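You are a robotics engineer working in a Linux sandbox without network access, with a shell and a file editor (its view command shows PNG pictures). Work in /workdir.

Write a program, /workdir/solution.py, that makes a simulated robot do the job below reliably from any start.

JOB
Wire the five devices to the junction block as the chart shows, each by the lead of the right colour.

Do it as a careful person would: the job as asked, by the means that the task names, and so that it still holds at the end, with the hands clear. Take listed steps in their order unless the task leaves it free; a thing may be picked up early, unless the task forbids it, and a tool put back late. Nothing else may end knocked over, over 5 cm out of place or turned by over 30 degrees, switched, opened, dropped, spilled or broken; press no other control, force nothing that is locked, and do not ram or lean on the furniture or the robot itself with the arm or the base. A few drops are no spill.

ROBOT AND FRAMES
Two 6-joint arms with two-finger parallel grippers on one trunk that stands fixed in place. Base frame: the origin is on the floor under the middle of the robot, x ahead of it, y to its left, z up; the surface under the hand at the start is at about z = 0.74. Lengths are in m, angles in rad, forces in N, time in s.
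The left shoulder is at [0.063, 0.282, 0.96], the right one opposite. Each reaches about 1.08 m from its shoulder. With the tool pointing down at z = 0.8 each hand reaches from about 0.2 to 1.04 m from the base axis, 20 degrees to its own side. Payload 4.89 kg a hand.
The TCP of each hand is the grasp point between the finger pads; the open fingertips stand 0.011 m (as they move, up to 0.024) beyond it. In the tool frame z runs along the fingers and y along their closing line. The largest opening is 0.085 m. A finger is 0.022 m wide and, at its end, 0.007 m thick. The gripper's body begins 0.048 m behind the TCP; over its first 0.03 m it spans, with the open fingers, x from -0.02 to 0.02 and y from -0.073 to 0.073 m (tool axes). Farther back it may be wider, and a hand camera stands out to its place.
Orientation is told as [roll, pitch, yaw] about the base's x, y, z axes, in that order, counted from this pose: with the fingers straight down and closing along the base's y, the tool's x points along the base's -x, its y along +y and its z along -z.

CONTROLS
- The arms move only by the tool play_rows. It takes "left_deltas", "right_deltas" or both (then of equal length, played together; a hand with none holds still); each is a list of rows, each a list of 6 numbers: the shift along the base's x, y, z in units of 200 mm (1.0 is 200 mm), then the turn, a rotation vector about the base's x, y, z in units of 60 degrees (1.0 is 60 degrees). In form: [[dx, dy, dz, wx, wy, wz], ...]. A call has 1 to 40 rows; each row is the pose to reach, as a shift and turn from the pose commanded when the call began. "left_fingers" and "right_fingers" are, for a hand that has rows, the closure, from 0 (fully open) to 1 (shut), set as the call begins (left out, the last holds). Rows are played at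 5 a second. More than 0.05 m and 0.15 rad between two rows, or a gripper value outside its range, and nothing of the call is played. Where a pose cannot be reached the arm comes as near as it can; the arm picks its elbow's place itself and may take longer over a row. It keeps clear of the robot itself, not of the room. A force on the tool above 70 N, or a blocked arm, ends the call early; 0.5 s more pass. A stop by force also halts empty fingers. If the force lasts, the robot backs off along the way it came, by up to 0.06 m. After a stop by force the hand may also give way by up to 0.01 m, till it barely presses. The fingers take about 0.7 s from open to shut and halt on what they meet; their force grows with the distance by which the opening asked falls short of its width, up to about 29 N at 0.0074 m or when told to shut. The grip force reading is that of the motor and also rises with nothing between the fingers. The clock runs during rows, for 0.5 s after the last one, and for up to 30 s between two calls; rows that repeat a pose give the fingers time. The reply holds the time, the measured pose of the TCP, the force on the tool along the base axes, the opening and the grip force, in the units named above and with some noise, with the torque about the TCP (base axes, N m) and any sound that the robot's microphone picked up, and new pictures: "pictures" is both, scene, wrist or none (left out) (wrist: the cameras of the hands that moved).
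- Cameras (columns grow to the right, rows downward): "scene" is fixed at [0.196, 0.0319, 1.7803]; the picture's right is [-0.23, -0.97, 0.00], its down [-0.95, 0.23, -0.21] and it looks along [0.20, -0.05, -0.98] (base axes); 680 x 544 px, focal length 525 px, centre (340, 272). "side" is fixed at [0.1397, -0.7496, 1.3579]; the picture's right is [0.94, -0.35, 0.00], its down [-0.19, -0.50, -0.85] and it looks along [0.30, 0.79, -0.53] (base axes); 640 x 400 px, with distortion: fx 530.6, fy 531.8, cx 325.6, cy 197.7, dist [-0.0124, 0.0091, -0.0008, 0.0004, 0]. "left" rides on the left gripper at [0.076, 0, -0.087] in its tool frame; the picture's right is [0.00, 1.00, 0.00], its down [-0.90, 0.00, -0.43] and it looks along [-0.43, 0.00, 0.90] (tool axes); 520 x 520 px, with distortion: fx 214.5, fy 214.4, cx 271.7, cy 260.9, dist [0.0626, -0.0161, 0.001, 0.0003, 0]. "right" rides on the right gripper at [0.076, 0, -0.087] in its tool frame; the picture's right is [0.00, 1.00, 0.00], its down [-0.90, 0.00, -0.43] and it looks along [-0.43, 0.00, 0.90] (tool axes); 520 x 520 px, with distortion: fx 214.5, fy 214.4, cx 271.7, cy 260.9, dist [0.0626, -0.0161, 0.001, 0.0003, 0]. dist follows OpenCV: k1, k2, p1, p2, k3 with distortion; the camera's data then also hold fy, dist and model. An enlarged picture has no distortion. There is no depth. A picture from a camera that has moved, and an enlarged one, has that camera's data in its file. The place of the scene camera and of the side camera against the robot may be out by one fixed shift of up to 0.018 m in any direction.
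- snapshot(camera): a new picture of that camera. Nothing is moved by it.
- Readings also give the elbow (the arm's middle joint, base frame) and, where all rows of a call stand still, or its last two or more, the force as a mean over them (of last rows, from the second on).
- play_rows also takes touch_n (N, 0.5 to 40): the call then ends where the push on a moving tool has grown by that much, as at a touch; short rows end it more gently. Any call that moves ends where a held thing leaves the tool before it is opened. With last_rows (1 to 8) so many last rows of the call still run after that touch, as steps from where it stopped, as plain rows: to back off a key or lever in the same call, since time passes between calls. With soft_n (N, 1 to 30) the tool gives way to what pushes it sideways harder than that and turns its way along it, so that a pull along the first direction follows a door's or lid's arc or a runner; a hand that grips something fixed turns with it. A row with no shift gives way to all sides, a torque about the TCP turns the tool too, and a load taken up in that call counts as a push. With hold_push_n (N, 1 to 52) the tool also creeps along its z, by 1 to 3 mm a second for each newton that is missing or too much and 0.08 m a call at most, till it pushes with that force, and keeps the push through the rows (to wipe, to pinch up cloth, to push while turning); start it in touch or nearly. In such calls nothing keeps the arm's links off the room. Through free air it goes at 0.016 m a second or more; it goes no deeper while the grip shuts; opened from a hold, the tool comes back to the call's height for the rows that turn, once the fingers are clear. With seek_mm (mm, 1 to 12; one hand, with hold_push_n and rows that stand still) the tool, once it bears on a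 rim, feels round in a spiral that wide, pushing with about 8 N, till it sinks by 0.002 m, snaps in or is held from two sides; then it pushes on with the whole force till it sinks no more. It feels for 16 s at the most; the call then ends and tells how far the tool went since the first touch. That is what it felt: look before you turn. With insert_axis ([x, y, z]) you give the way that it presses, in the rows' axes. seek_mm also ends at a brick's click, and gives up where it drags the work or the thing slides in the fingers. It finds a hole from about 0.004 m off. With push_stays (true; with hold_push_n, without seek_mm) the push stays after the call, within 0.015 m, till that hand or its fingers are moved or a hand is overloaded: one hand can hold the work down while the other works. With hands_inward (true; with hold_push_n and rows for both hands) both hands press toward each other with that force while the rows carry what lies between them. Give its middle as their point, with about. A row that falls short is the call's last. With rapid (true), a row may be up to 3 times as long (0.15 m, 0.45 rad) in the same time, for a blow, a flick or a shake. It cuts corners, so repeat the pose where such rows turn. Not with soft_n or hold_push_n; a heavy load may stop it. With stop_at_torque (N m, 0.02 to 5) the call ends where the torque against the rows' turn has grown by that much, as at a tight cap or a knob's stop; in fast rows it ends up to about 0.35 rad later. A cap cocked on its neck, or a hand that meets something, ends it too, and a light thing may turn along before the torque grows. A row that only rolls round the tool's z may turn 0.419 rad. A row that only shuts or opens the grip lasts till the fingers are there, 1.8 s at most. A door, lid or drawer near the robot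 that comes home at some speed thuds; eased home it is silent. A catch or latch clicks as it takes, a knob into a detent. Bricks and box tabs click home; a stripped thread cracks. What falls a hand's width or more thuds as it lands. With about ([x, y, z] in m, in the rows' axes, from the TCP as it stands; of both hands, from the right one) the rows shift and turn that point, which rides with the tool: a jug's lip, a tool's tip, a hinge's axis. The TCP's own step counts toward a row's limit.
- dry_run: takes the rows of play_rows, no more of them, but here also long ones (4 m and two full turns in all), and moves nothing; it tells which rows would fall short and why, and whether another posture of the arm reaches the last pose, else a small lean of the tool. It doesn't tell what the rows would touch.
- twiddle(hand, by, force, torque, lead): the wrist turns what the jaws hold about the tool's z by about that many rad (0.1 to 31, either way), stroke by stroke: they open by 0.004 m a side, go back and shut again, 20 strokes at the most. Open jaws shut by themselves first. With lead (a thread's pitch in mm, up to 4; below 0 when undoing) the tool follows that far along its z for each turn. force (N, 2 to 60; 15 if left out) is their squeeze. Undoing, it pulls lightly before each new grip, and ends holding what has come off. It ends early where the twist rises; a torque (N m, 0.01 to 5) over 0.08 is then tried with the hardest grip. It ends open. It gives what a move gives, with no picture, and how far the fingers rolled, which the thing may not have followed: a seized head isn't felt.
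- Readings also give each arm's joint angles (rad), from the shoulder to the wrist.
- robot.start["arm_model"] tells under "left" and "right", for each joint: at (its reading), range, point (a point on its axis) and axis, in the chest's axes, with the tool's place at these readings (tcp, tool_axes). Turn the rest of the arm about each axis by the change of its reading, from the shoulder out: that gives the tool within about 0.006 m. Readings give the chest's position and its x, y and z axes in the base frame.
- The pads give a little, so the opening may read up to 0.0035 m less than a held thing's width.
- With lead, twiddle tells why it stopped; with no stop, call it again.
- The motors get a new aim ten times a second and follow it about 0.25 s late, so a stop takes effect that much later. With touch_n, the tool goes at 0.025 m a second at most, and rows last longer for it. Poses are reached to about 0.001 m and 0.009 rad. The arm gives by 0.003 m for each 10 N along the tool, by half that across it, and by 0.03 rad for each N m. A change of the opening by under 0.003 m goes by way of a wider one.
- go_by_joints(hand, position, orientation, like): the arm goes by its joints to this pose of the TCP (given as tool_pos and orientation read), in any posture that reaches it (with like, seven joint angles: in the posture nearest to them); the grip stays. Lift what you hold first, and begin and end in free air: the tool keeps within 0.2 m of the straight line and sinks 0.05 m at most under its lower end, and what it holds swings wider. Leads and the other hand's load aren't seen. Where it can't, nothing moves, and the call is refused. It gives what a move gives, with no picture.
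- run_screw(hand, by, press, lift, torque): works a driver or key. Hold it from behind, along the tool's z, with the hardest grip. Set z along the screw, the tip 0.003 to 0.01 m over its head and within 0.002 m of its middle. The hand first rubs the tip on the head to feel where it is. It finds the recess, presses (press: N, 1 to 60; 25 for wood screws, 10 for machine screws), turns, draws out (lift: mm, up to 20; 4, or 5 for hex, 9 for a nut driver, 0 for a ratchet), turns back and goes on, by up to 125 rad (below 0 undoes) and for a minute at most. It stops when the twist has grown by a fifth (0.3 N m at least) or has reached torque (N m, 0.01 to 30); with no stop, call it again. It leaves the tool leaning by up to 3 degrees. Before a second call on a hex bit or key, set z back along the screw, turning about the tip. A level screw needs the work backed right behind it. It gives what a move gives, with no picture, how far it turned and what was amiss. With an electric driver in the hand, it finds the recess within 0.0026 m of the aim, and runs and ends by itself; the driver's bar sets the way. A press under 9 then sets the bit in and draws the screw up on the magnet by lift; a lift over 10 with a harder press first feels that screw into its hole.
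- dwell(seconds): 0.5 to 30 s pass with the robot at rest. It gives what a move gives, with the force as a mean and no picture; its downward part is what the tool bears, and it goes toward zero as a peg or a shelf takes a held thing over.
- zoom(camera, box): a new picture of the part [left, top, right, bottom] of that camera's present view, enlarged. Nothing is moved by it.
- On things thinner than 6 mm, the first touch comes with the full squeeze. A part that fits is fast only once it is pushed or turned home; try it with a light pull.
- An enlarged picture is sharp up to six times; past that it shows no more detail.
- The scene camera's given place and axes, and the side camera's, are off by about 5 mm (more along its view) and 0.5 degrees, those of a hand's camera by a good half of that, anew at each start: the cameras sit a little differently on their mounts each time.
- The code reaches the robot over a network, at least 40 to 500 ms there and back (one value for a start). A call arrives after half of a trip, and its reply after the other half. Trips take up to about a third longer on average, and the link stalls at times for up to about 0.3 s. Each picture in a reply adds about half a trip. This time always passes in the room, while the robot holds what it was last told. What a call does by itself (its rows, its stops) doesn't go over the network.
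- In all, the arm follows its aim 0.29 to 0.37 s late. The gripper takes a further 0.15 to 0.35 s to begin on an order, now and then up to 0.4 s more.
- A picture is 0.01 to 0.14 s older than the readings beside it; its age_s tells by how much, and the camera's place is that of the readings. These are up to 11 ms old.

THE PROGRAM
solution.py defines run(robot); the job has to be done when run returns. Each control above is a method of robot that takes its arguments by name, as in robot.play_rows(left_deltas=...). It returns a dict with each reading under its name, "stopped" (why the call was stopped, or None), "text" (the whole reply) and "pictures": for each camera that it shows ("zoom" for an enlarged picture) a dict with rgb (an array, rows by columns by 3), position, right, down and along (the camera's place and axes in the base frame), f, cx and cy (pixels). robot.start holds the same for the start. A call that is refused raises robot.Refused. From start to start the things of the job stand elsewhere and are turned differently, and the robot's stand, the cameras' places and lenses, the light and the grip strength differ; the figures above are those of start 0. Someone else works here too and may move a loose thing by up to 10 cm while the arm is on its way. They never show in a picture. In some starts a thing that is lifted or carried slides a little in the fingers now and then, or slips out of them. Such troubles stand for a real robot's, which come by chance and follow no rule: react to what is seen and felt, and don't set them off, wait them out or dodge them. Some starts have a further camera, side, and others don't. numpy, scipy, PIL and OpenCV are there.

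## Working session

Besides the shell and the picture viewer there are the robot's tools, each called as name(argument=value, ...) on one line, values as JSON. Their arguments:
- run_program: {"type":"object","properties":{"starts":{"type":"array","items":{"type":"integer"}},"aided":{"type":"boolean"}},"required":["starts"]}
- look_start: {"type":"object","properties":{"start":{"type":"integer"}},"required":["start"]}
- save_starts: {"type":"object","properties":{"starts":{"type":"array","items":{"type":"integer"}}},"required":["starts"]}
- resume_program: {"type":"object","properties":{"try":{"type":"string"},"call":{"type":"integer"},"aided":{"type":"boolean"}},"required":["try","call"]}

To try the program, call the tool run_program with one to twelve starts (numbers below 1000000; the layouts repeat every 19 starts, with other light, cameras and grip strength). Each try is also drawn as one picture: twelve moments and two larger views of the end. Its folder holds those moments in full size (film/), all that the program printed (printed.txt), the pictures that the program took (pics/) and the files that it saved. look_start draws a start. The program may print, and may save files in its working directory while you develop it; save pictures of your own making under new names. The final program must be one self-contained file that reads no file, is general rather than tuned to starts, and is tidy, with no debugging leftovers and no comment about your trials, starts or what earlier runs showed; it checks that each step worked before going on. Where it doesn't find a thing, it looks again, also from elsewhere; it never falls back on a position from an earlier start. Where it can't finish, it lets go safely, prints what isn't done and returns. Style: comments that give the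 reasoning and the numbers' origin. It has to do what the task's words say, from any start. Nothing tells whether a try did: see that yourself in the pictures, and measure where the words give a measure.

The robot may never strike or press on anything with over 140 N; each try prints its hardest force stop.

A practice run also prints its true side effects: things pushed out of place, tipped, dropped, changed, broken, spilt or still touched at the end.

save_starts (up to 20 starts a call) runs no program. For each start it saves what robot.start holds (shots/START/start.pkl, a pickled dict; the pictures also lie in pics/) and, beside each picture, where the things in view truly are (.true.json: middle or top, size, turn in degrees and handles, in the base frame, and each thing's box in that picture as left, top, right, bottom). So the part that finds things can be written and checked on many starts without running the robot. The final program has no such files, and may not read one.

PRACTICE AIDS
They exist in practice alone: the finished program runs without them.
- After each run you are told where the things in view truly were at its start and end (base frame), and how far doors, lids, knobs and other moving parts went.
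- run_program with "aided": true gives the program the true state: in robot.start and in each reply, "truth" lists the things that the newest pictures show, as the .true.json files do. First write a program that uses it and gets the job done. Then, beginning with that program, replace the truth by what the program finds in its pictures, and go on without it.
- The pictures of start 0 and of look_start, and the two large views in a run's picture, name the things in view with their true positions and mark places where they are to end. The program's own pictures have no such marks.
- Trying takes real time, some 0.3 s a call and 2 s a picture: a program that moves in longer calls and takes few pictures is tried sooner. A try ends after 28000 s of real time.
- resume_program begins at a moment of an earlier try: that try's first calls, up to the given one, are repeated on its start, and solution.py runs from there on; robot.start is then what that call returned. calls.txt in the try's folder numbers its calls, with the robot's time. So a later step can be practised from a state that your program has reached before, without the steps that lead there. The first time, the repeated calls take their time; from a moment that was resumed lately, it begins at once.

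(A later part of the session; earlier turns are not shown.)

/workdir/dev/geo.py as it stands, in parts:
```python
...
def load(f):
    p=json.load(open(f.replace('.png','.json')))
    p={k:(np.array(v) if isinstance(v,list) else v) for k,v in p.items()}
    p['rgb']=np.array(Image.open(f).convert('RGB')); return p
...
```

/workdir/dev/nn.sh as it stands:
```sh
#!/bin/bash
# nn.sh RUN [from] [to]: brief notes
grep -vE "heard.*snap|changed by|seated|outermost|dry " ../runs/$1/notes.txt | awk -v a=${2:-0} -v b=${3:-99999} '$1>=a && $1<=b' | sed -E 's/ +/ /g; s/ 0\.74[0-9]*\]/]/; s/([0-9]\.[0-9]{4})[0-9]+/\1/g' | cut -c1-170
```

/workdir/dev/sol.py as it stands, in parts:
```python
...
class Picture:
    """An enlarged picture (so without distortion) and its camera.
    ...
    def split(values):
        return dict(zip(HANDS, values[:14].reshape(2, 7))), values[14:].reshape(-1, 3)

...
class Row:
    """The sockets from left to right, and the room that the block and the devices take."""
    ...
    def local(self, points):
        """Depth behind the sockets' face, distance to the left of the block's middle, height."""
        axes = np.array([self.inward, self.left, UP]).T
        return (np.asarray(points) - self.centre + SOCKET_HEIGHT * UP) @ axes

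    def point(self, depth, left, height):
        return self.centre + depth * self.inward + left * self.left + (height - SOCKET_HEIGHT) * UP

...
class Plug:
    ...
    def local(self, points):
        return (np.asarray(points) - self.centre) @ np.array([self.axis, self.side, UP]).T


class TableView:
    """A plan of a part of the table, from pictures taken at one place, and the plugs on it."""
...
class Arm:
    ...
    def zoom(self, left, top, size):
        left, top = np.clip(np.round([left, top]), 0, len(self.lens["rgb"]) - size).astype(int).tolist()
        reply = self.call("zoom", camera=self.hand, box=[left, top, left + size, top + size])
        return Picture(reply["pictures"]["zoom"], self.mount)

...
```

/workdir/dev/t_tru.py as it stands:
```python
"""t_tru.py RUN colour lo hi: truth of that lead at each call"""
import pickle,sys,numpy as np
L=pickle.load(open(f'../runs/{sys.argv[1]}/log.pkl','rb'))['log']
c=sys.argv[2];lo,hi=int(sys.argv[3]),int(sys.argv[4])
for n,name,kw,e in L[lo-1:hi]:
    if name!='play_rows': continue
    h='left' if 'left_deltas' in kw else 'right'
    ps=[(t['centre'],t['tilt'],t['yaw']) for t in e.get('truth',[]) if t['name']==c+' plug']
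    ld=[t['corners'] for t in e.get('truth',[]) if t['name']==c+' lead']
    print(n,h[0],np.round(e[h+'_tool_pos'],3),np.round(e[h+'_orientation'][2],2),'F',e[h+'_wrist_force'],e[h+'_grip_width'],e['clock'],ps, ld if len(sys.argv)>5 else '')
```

View /workdir/v/b.png

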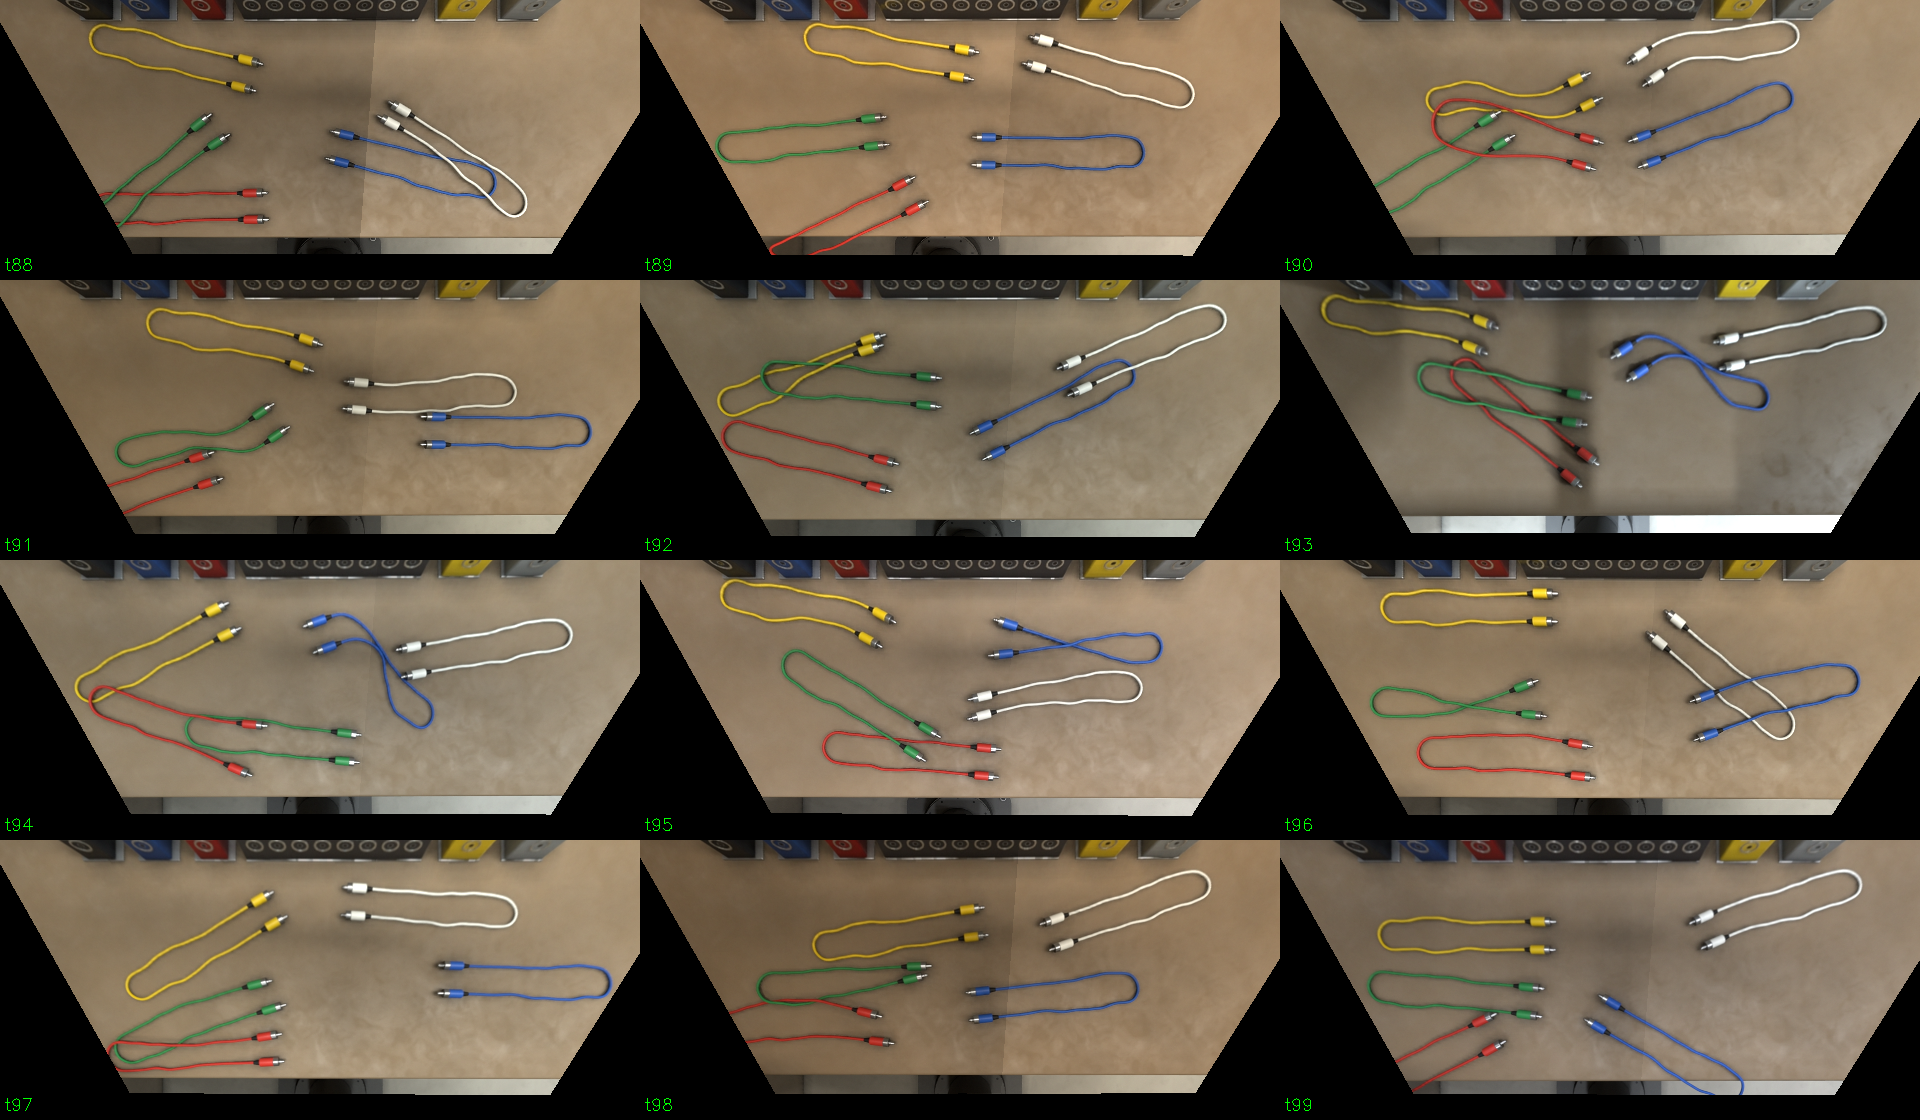

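View /workdir/v/a.png

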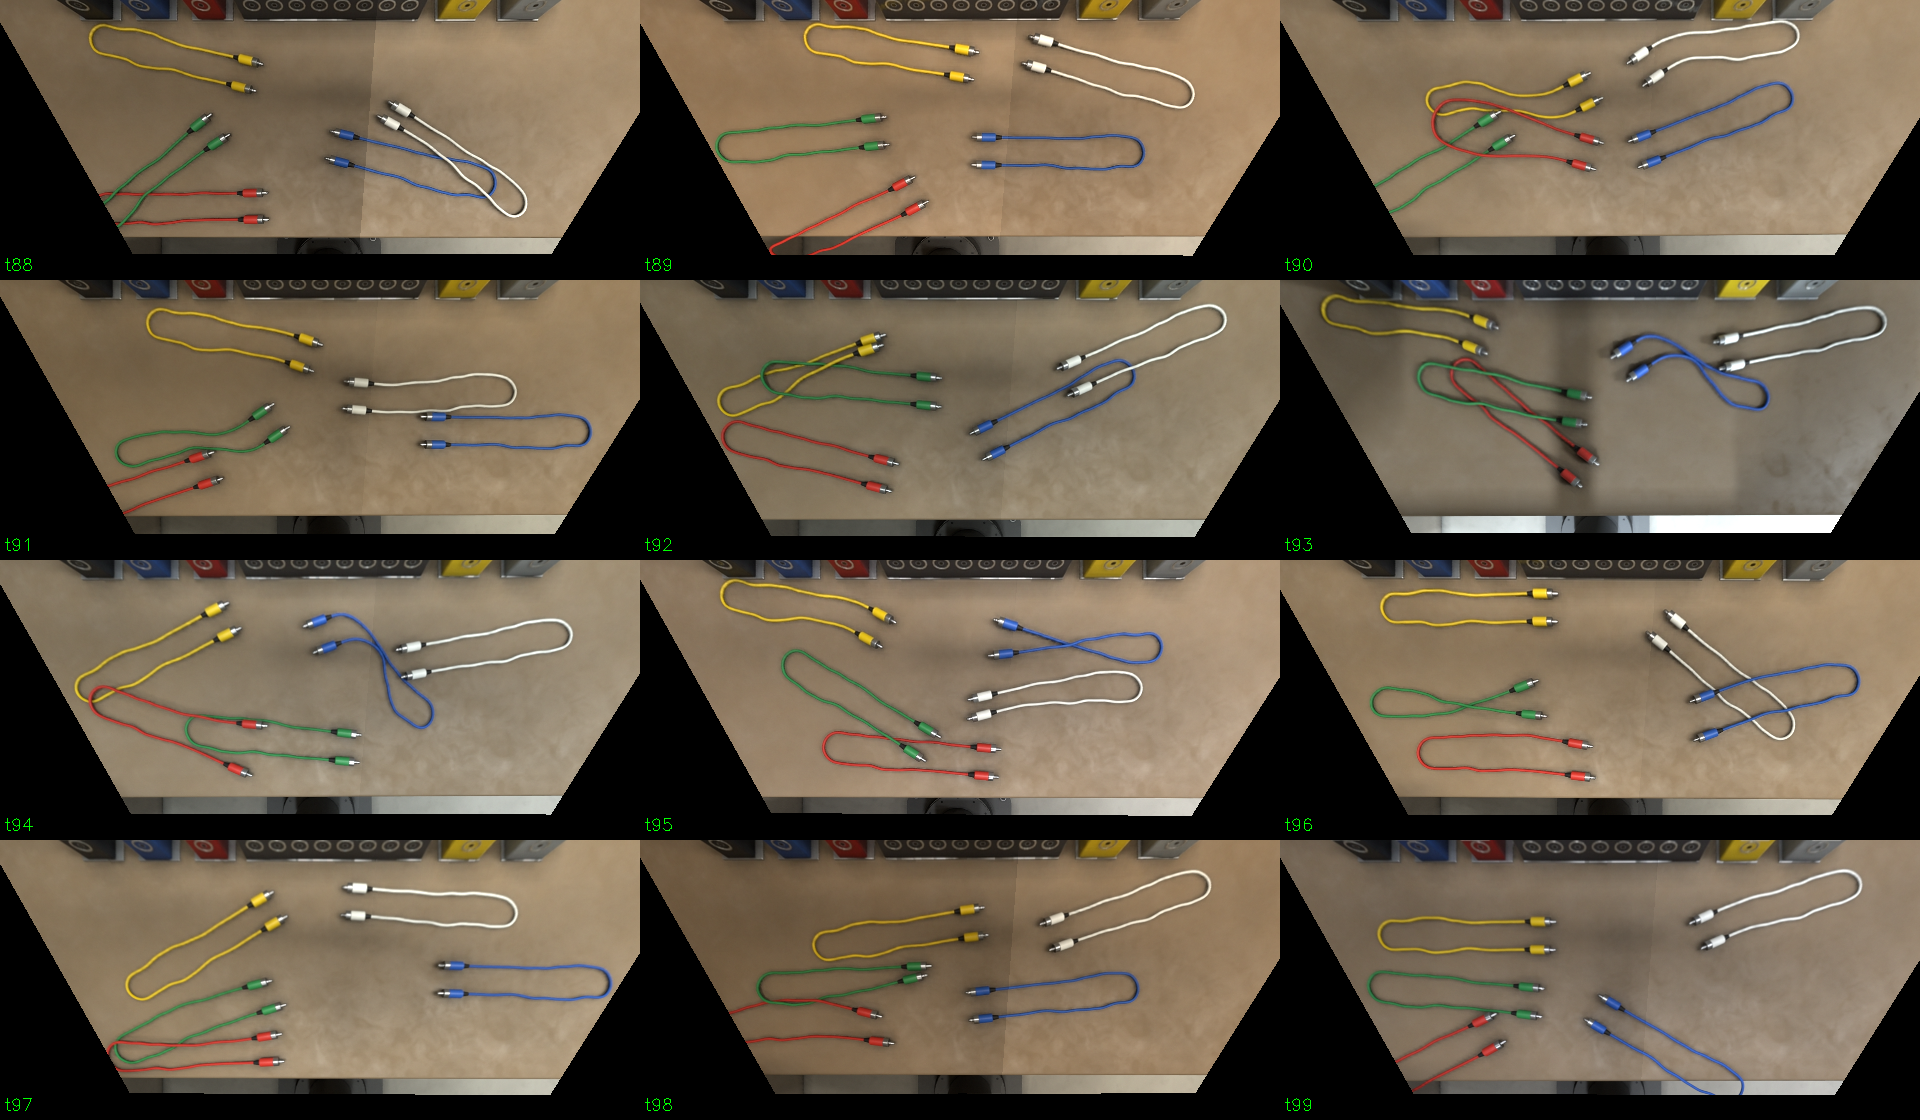

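```bash
cd /workdir/runs; for d in 015_start42 017_start57 019_start57 020_start76 020_start86 021_start88 022_start88 022_start95; do echo $d $(ls $d | tr '\n' ' ') $(ls $d/pics 2>/dev/null | wc -l); done; df -h /workdir | tail -1; ls 020_start76/pics | head
```

```text
015_start42 calls.txt film.png log.pkl notes.txt printed.txt solution.py 0
017_start57 calls.txt film.png log.pkl notes.txt printed.txt solution.py 0
019_start57 calls.txt film.png log.pkl notes.txt printed.txt solution.py 0
020_start76 calls.txt film.png log.pkl notes.txt printed.txt solution.py 0
020_start86 calls.txt film.png log.pkl notes.txt printed.txt solution.py 0
021_start88 calls.txt film film.png pics printed.txt solution.py 664
022_start88 calls.txt film film.png log.pkl notes.txt pics printed.txt solution.py 762
022_start95 calls.txt film film.png log.pkl notes.txt pics printed.txt solution.py 180
/dev/vda        252G  2.4G   79G   3% /ls: cannot access '020_start76/pics': No such file or directory
```

```bash
cd /workdir/dev; cat >> rl.py <<'EOF'
def layout_row(start):
    for d in sorted(glob.glob('../runs/0[12][0579]_start*'))[::-1]:
        if int(d.split('start')[1])%19==start%19 and glob.glob(d+'/log.pkl'):
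            s=pickle.load(open(d+'/log.pkl','rb'))['sockets']
            if s is not None: return sol.Row(s,3)
def pairs_of(d):
    fs=sorted(glob.glob(d+'/pics/*zoom.json'),key=lambda f:int(f.split('/')[-1].split('_')[0]))
    J=[(int(f.split('/')[-1].split('_')[0]),f,json.load(open(f))) for f in fs]
    return [(a,b) for a,b in zip(J,J[1:]) if np.allclose(a[2]['position'],b[2]['position'],atol=5e-4) and abs(a[2]['f']-b[2]['f'])<9 and abs(a[2]['position'][2]-1.16)<0.03]
def view_of(pair,row):
    m=row.point(-0.2,row.local(pair[0][2]['position'])[1],0)
    return sol.TableView([sol.Picture(load(z[1].replace('.json','.png'))) for z in pair],row,m-[0.24,0.55,0],m+[0.24,0.55,0],0.001)
EOF
sed -i "s|    R=Run(r);pair=R.overviews.*|    row=layout_row(int(r.split('start')[1]));pair=pairs_of('../runs/'+r)[0];v=view_of(pair,row);row.edge=v.near_edge();v=view_of(pair,row)|" t_top.py; python3 t_top.py 021_start88 022_start88 021_start90 021_start91 021_start92 021_start93 021_start94 021_start95 021_start96 021_start97 021_start98 021_start99
```

```text
021_start88 12 blue<white:3@227 blue<white:6@146 red<green:5@194 [red 41] red<green:10@153 [red 46] [green 39] [green 37]
022_start88 12 blue<white:3@227 blue<white:6@146 [red 38] red<green:9@153 [red 45] [green 38] [green 36]
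021_start90 14 yellow<red:9@109 green<red:5@19 [green 39] green<red:5@57 [green 38]
021_start91 15 [red 25] [red 27]
021_start92 16 yellow<green:5@135 blue<white:4@254 blue<white:3@249 green<yellow:9@136
021_start93 17 red<green:9@170 red<green:14@81
021_start94 18 yellow<red:7@184 blue<white:1@130 green<red:10@217
021_start95 0 red<green:6@131
021_start96 1 white<blue:10@133 white<blue:5@175
021_start97 2 green<red:4@228 green<red:6@143
021_start98 3 [red 39] red<green:7@140 [red 42] green<red:5@139
021_start99 4 [blue 45] [blue 29] [red 18] [red 27]
```

View /workdir/v/a.png

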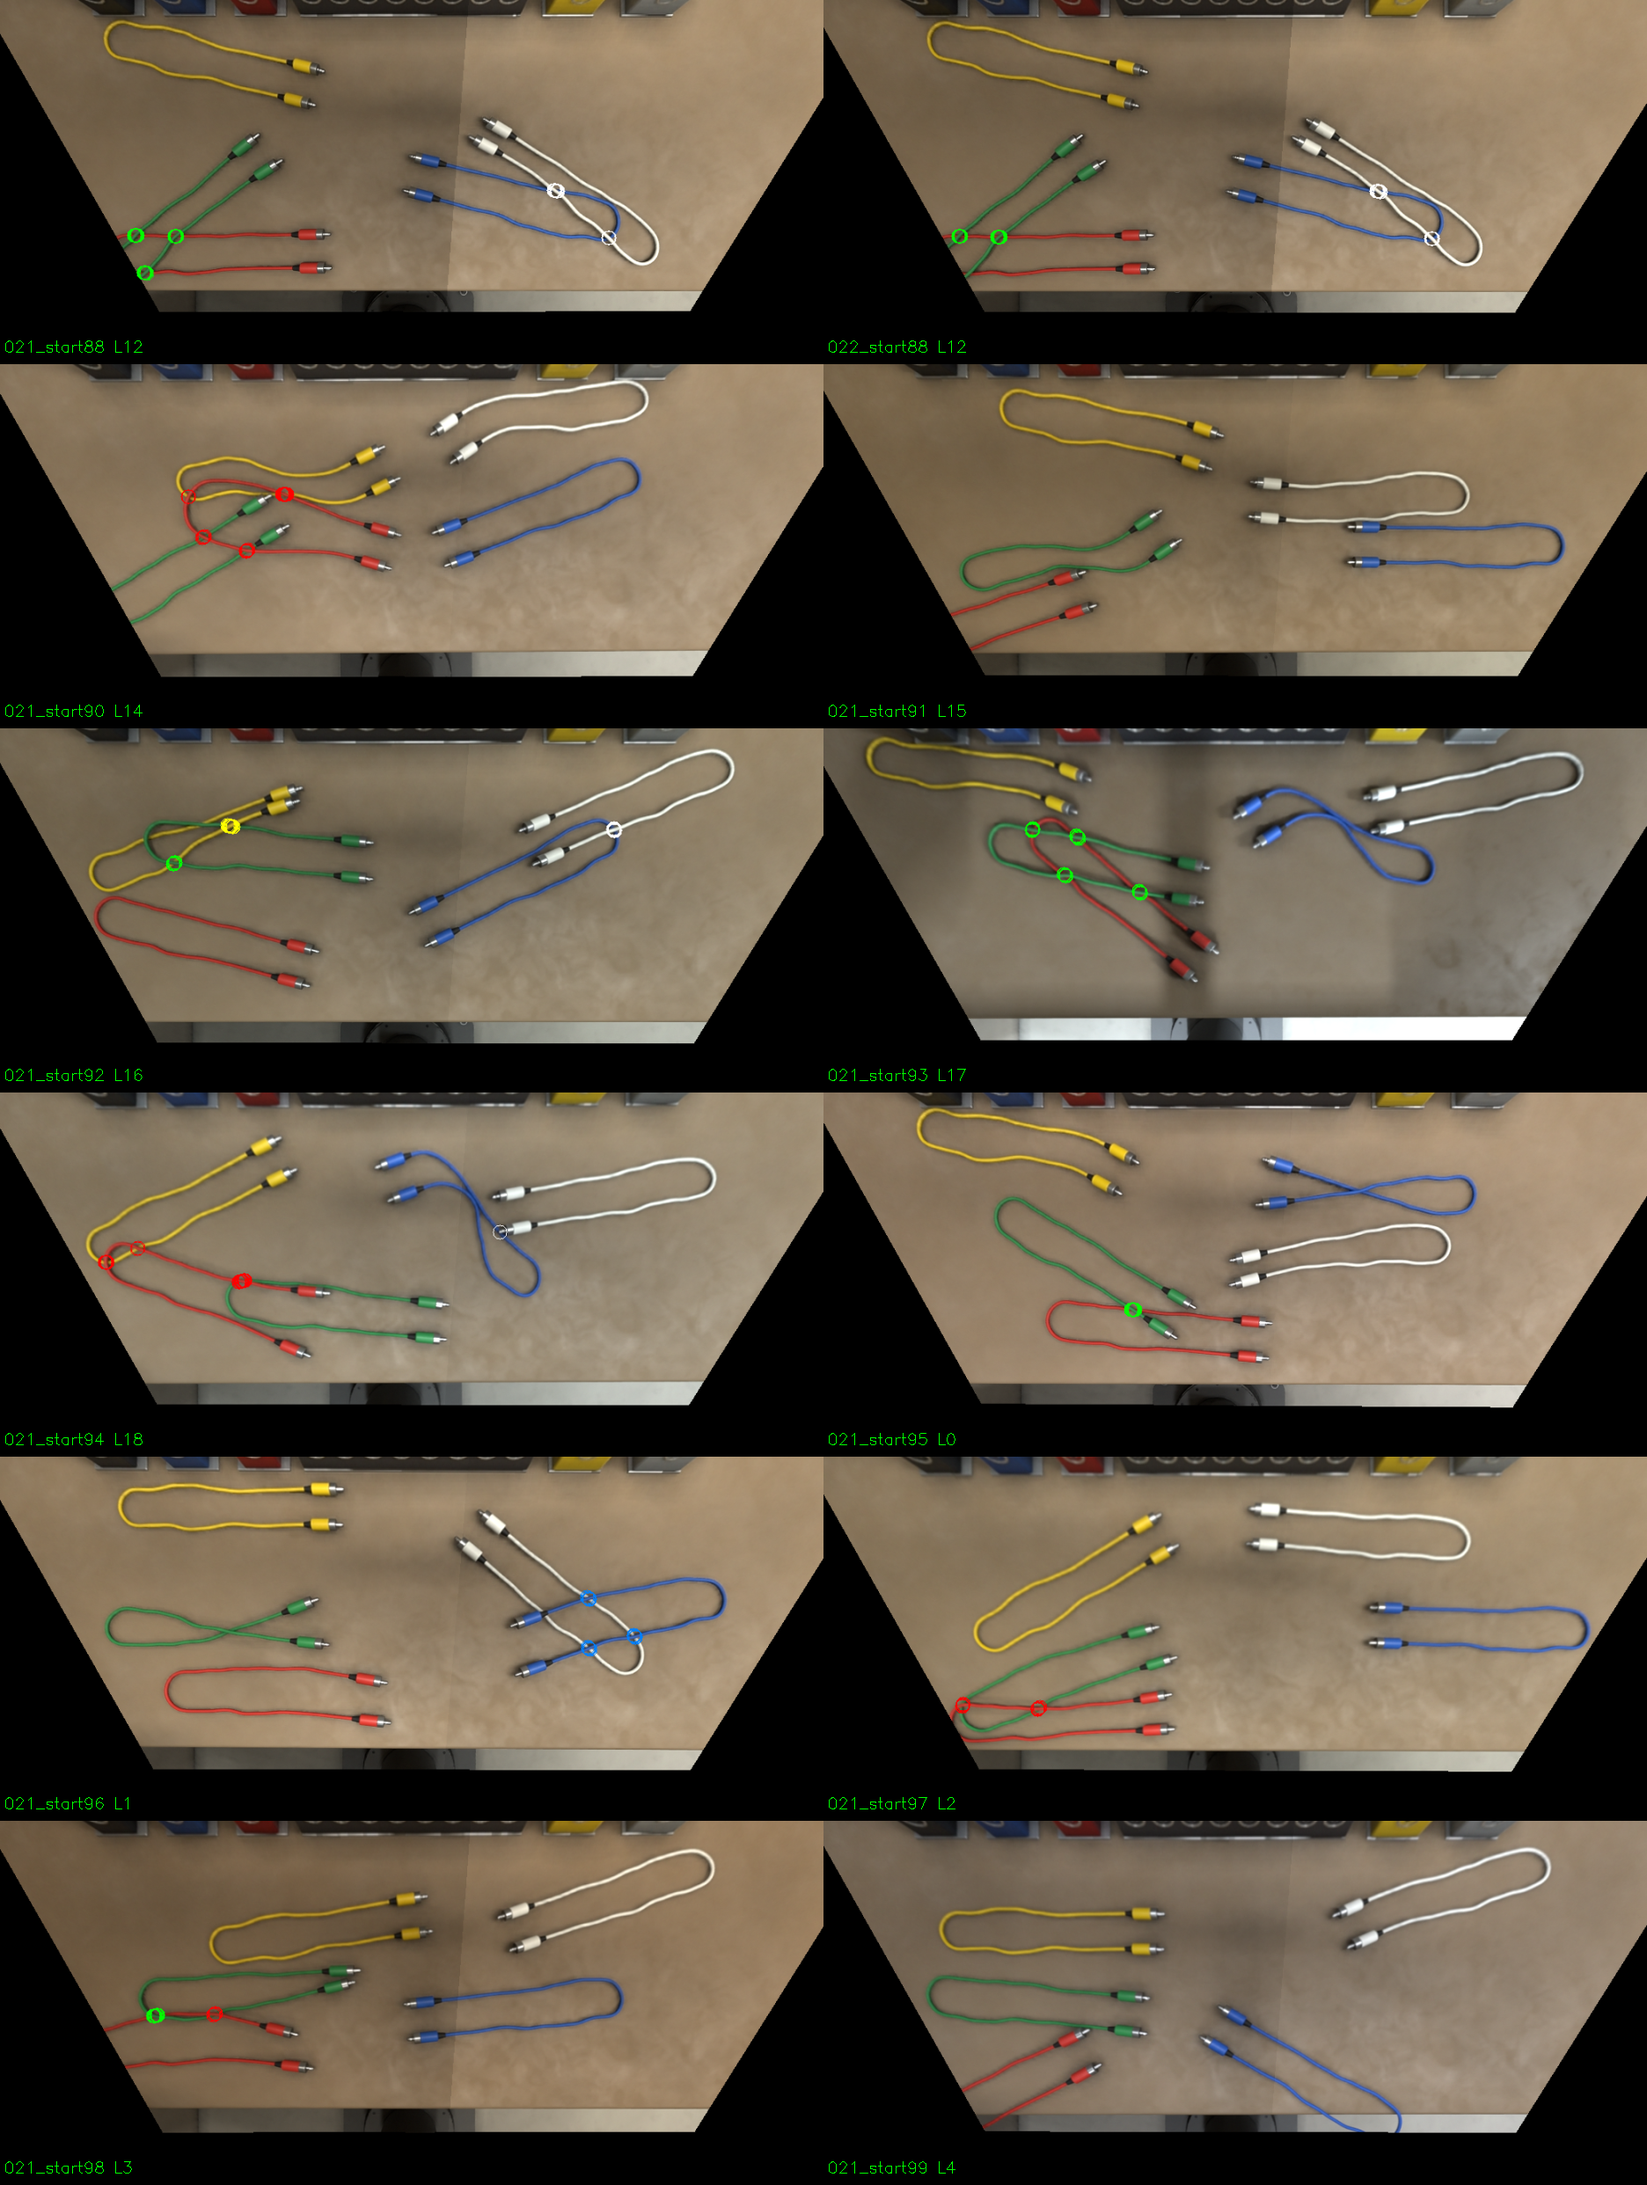

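```bash
cd /workdir/dev; ./nn.sh 022_start88 0 135 | cut -c1-140; python3 t_tru.py 022_start88 red 25 60
```

```text
 21 row [0.6094 0.3605 0.78 ] [0.6093 0.0729 0.7802] [ 0.6092 -0.3094 0.7803] 0.0001
 24 chart [(array([0, 1, 2, 3, 4]), np.float64(0.59)), (array([0, 1, 2, 3, 4]), np.float64(0.54)), (array([1, 4, 6, 2, 5]), np.float64(0.2))
 27 edge -0.3469
 30 ROUND 0 green 1 clock 50.4
 30 green plug [0.4406 0.1994] -0.89 score 1.59 room 0.045 crowding 0.0 covered 0
 30 lay out 0.2 [ 0.4422 -0.2445] [ 0.3272 -0.0225 0.7424]
 33 green plug [0.4421 0.2002] -0.9 score 1.6 room 0.045 crowding 0.0 covered 0
 37 take high 0.0004 width 0.0135
 42 to 5 held [ 0.1529 0.5642 -0.4429] 0.069 0.82
 42 lean 0.35
 44 pushed 0.0135 [-1.5 -0.1 -1. ] [ 0.0008 -0.0003 0.0005] {'snap'}
 51 ROUND 1 green 1 clock 132.8
 51 green plug [ 0.4228 -0.2122] -1.12 score 1.55 room 0.045 crowding 0.16 covered 0
 54 green plug [ 0.4234 -0.2115] -1.13 score 1.58 room 0.045 crowding 0.17 covered 0
 58 take high 0.0019 width 0.0138
 61 to 11 held [0.5134 0.7451 2.7007] -0.104 0.75
 61 lean 0.52
 63 pushed 0.0138 [-2. -0.2 -0.8] [ 0.0019 -0.0007 0.0004] {'snap'}
 70 ROUND 2 yellow 1 clock 176.9
 70 yellow plug [0.5 0.1349] -1.82 score 1.45 room 0.03 crowding 0.0 covered 0
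 70 lay out 0.2 [0.4424 0.3555] [0.3268 0.1338 0.7424]
 74 yellow plug [0.5013 0.1359] -1.81 score 1.6 room 0.029 crowding 0.0 covered 0
 79 take high 0.0013 width 0.0138
 84 to 4 held [0.5411 0.6363 0.6567] 0.04 0.83
 84 lean 0.42
 86 pushed 0.0138 [-0.9 -0.9 -0.8] [-0.0002 -0.0001 -0.0003] {'snap'}
 93 ROUND 3 yellow 1 clock 272.8
 100 no pinch
 100 lay out 0.2 [0.4424 0.3555] [0.3268 0.1338 0.7424]
 102 anew 4 True
 107 take high 0.0006 width 0.014
 107 heard 108 pop
 113 to 4 held [1.4997 0.3964 0.878 ] 0.034 0.89
 113 lean 0.42
 115 pushed 0.014 [-1.8 -1.4 -1.2] [-0.0004 -0.0003 -0.0008] {'snap'}
 122 ROUND 4 yellow 2 clock 368.3
 129 no pinch
 129 lay out 0.2 [0.4424 0.3555] [0.3268 0.1338 0.7424]
 131 anew 4 True
25 r [ 0.44  -0.011  1.078] -0.0 F [1.0, -0.6, 0.5] 0.0852 47.2 [([0.291, 0.112, 0.747], 91, 5.0), ([0.333, 0.113, 0.747], 91, 5.0)] 
28 r [ 0.439 -0.01   1.079] -0.0 F [-0.5, 0.1, -0.5] 0.0852 50.4 [([0.291, 0.112, 0.747], 91, 5.0), ([0.333, 0.113, 0.747], 91, 5.0)] 
32 r [0.487 0.14  0.949] -0.89 F [-0.6, 0.7, 0.4] 0.0852 56.3 [([0.291, 0.112, 0.747], 91, 5.0), ([0.333, 0.113, 0.747], 91, 5.0)] 
34 r [0.439 0.207 0.818] -0.9 F [-0.2, 0.0, 0.5] 0.0245 58.8 [([0.291, 0.112, 0.747], 91, 5.0), ([0.333, 0.113, 0.747], 91, 5.0)] 
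35 r [0.438 0.206 0.789] -0.9 F [-1.3, -0.3, 0.5] 0.0245 60.0 [([0.291, 0.112, 0.747], 91, 5.0), ([0.333, 0.113, 0.747], 91, 5.0)] 
36 r [0.437 0.206 0.768] -0.9 F [-0.2, -0.6, 1.0] 0.0245 63.3 [([0.291, 0.112, 0.747], 91, 5.0), ([0.333, 0.113, 0.747], 91, 5.0)] 
37 r [0.438 0.205 0.768] -0.9 F [0.6, 0.1, 0.2] 0.0135 65.7 [([0.291, 0.112, 0.747], 91, 5.0), ([0.333, 0.113, 0.747], 91, 5.0)] 
38 r [ 0.49  -0.068  1.32 ] 0.0 F [0.8, -0.3, -0.3] 0.0135 95.8 [([0.307, 0.016, 0.748], 88, 70.0), ([0.312, -0.001, 0.747], 90, 90.0)] 
39 r [ 0.506 -0.246  1.322] 0.0 F [0.0, -0.3, -0.6] 0.0135 103.9 [([0.321, 0.006, 0.747], 90, 32.0), ([0.309, -0.007, 0.747], 91, 54.0)] 
40 r [0.466 0.013 0.911] 0.0 F [-0.2, 0.2, -0.3] 0.0135 112.3 [([0.321, 0.007, 0.747], 89, 31.0), ([0.308, -0.007, 0.747], 91, 55.0)] 
41 r [0.524 0.04  0.831] -0.01 F [0.0, 0.8, 0.0] 0.0135 114.8 [([0.328, 0.008, 0.748], 89, -26.0), ([0.309, -0.007, 0.747], 91, 55.0)] 
43 r [0.566 0.04  0.801] 0.0 F [0.2, 0.6, 0.1] 0.0135 117.4 [([0.336, 0.009, 0.748], 88, 12.0), ([0.323, 0.0, 0.748], 93, 123.0)] 
44 r [0.587 0.04  0.802] 0.0 F [-1.5, -0.1, -1.0] 0.0135 123.2 [([0.355, 0.015, 0.747], 89, 15.0), ([0.341, 0.008, 0.747], 91, 35.0)] 
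45 r [0.587 0.04  0.802] 0.0 F [0.5, -0.2, -0.6] 0.0213 125.6 [([0.355, 0.015, 0.747], 89, 16.0), ([0.341, 0.008, 0.747], 91, 36.0)] 
46 r [0.566 0.04  0.859] 0.0 F [0.6, -0.1, 0.0] 0.0213 127.1 [([0.355, 0.015, 0.747], 89, 16.0), ([0.341, 0.008, 0.747], 91, 36.0)] 
47 r [0.539 0.04  0.929] 0.0 F [-0.2, -0.2, -1.2] 0.0213 129.1 [([0.355, 0.015, 0.747], 89, 16.0), ([0.341, 0.008, 0.747], 91, 36.0)] 
49 r [ 0.438 -0.008  1.083] 0.0 F [0.3, 0.0, -1.3] 0.0853 132.8 [([0.355, 0.015, 0.747], 89, 16.0), ([0.341, 0.008, 0.747], 91, 36.0)] 
53 r [ 0.456 -0.279  0.95 ] -1.12 F [0.2, 0.8, 0.5] 0.0853 139.3 [([0.355, 0.015, 0.747], 89, 16.0), ([0.341, 0.008, 0.747], 91, 36.0)] 
55 r [ 0.421 -0.205  0.817] -1.13 F [0.1, -0.4, 0.2] 0.0254 142.7 [([0.355, 0.015, 0.747], 89, 16.0), ([0.341, 0.008, 0.747], 91, 36.0)] 
56 r [ 0.422 -0.204  0.789] -1.13 F [0.1, -0.5, -0.9] 0.0254 143.8 [([0.355, 0.015, 0.747], 89, 16.0), ([0.341, 0.008, 0.747], 91, 36.0)] 
57 r [ 0.421 -0.206  0.769] -1.12 F [-0.1, -0.1, 2.2] 0.0254 147.0 [([0.355, 0.015, 0.747], 89, 17.0), ([0.342, 0.008, 0.747], 91, 36.0)] 
58 r [ 0.421 -0.206  0.769] -1.12 F [-1.1, -0.8, 3.5] 0.0138 149.4 [([0.355, 0.016, 0.747], 89, 16.0), ([0.342, 0.008, 0.747], 91, 38.0)] 
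59 r [ 0.421 -0.207  0.829] -1.12 F [-0.4, 0.3, 0.8] 0.0138 152.8 [([0.36, 0.014, 0.747], 89, 23.0), ([0.348, 0.003, 0.747], 92, 55.0)] 
60 r [ 0.525 -0.209  0.831] 0.0 F [-0.7, -0.2, -0.3] 0.0138 158.3 [([0.381, -0.034, 0.748], 86, -18.0), ([0.375, -0.048, 0.749], 89, 38.0)] 
```

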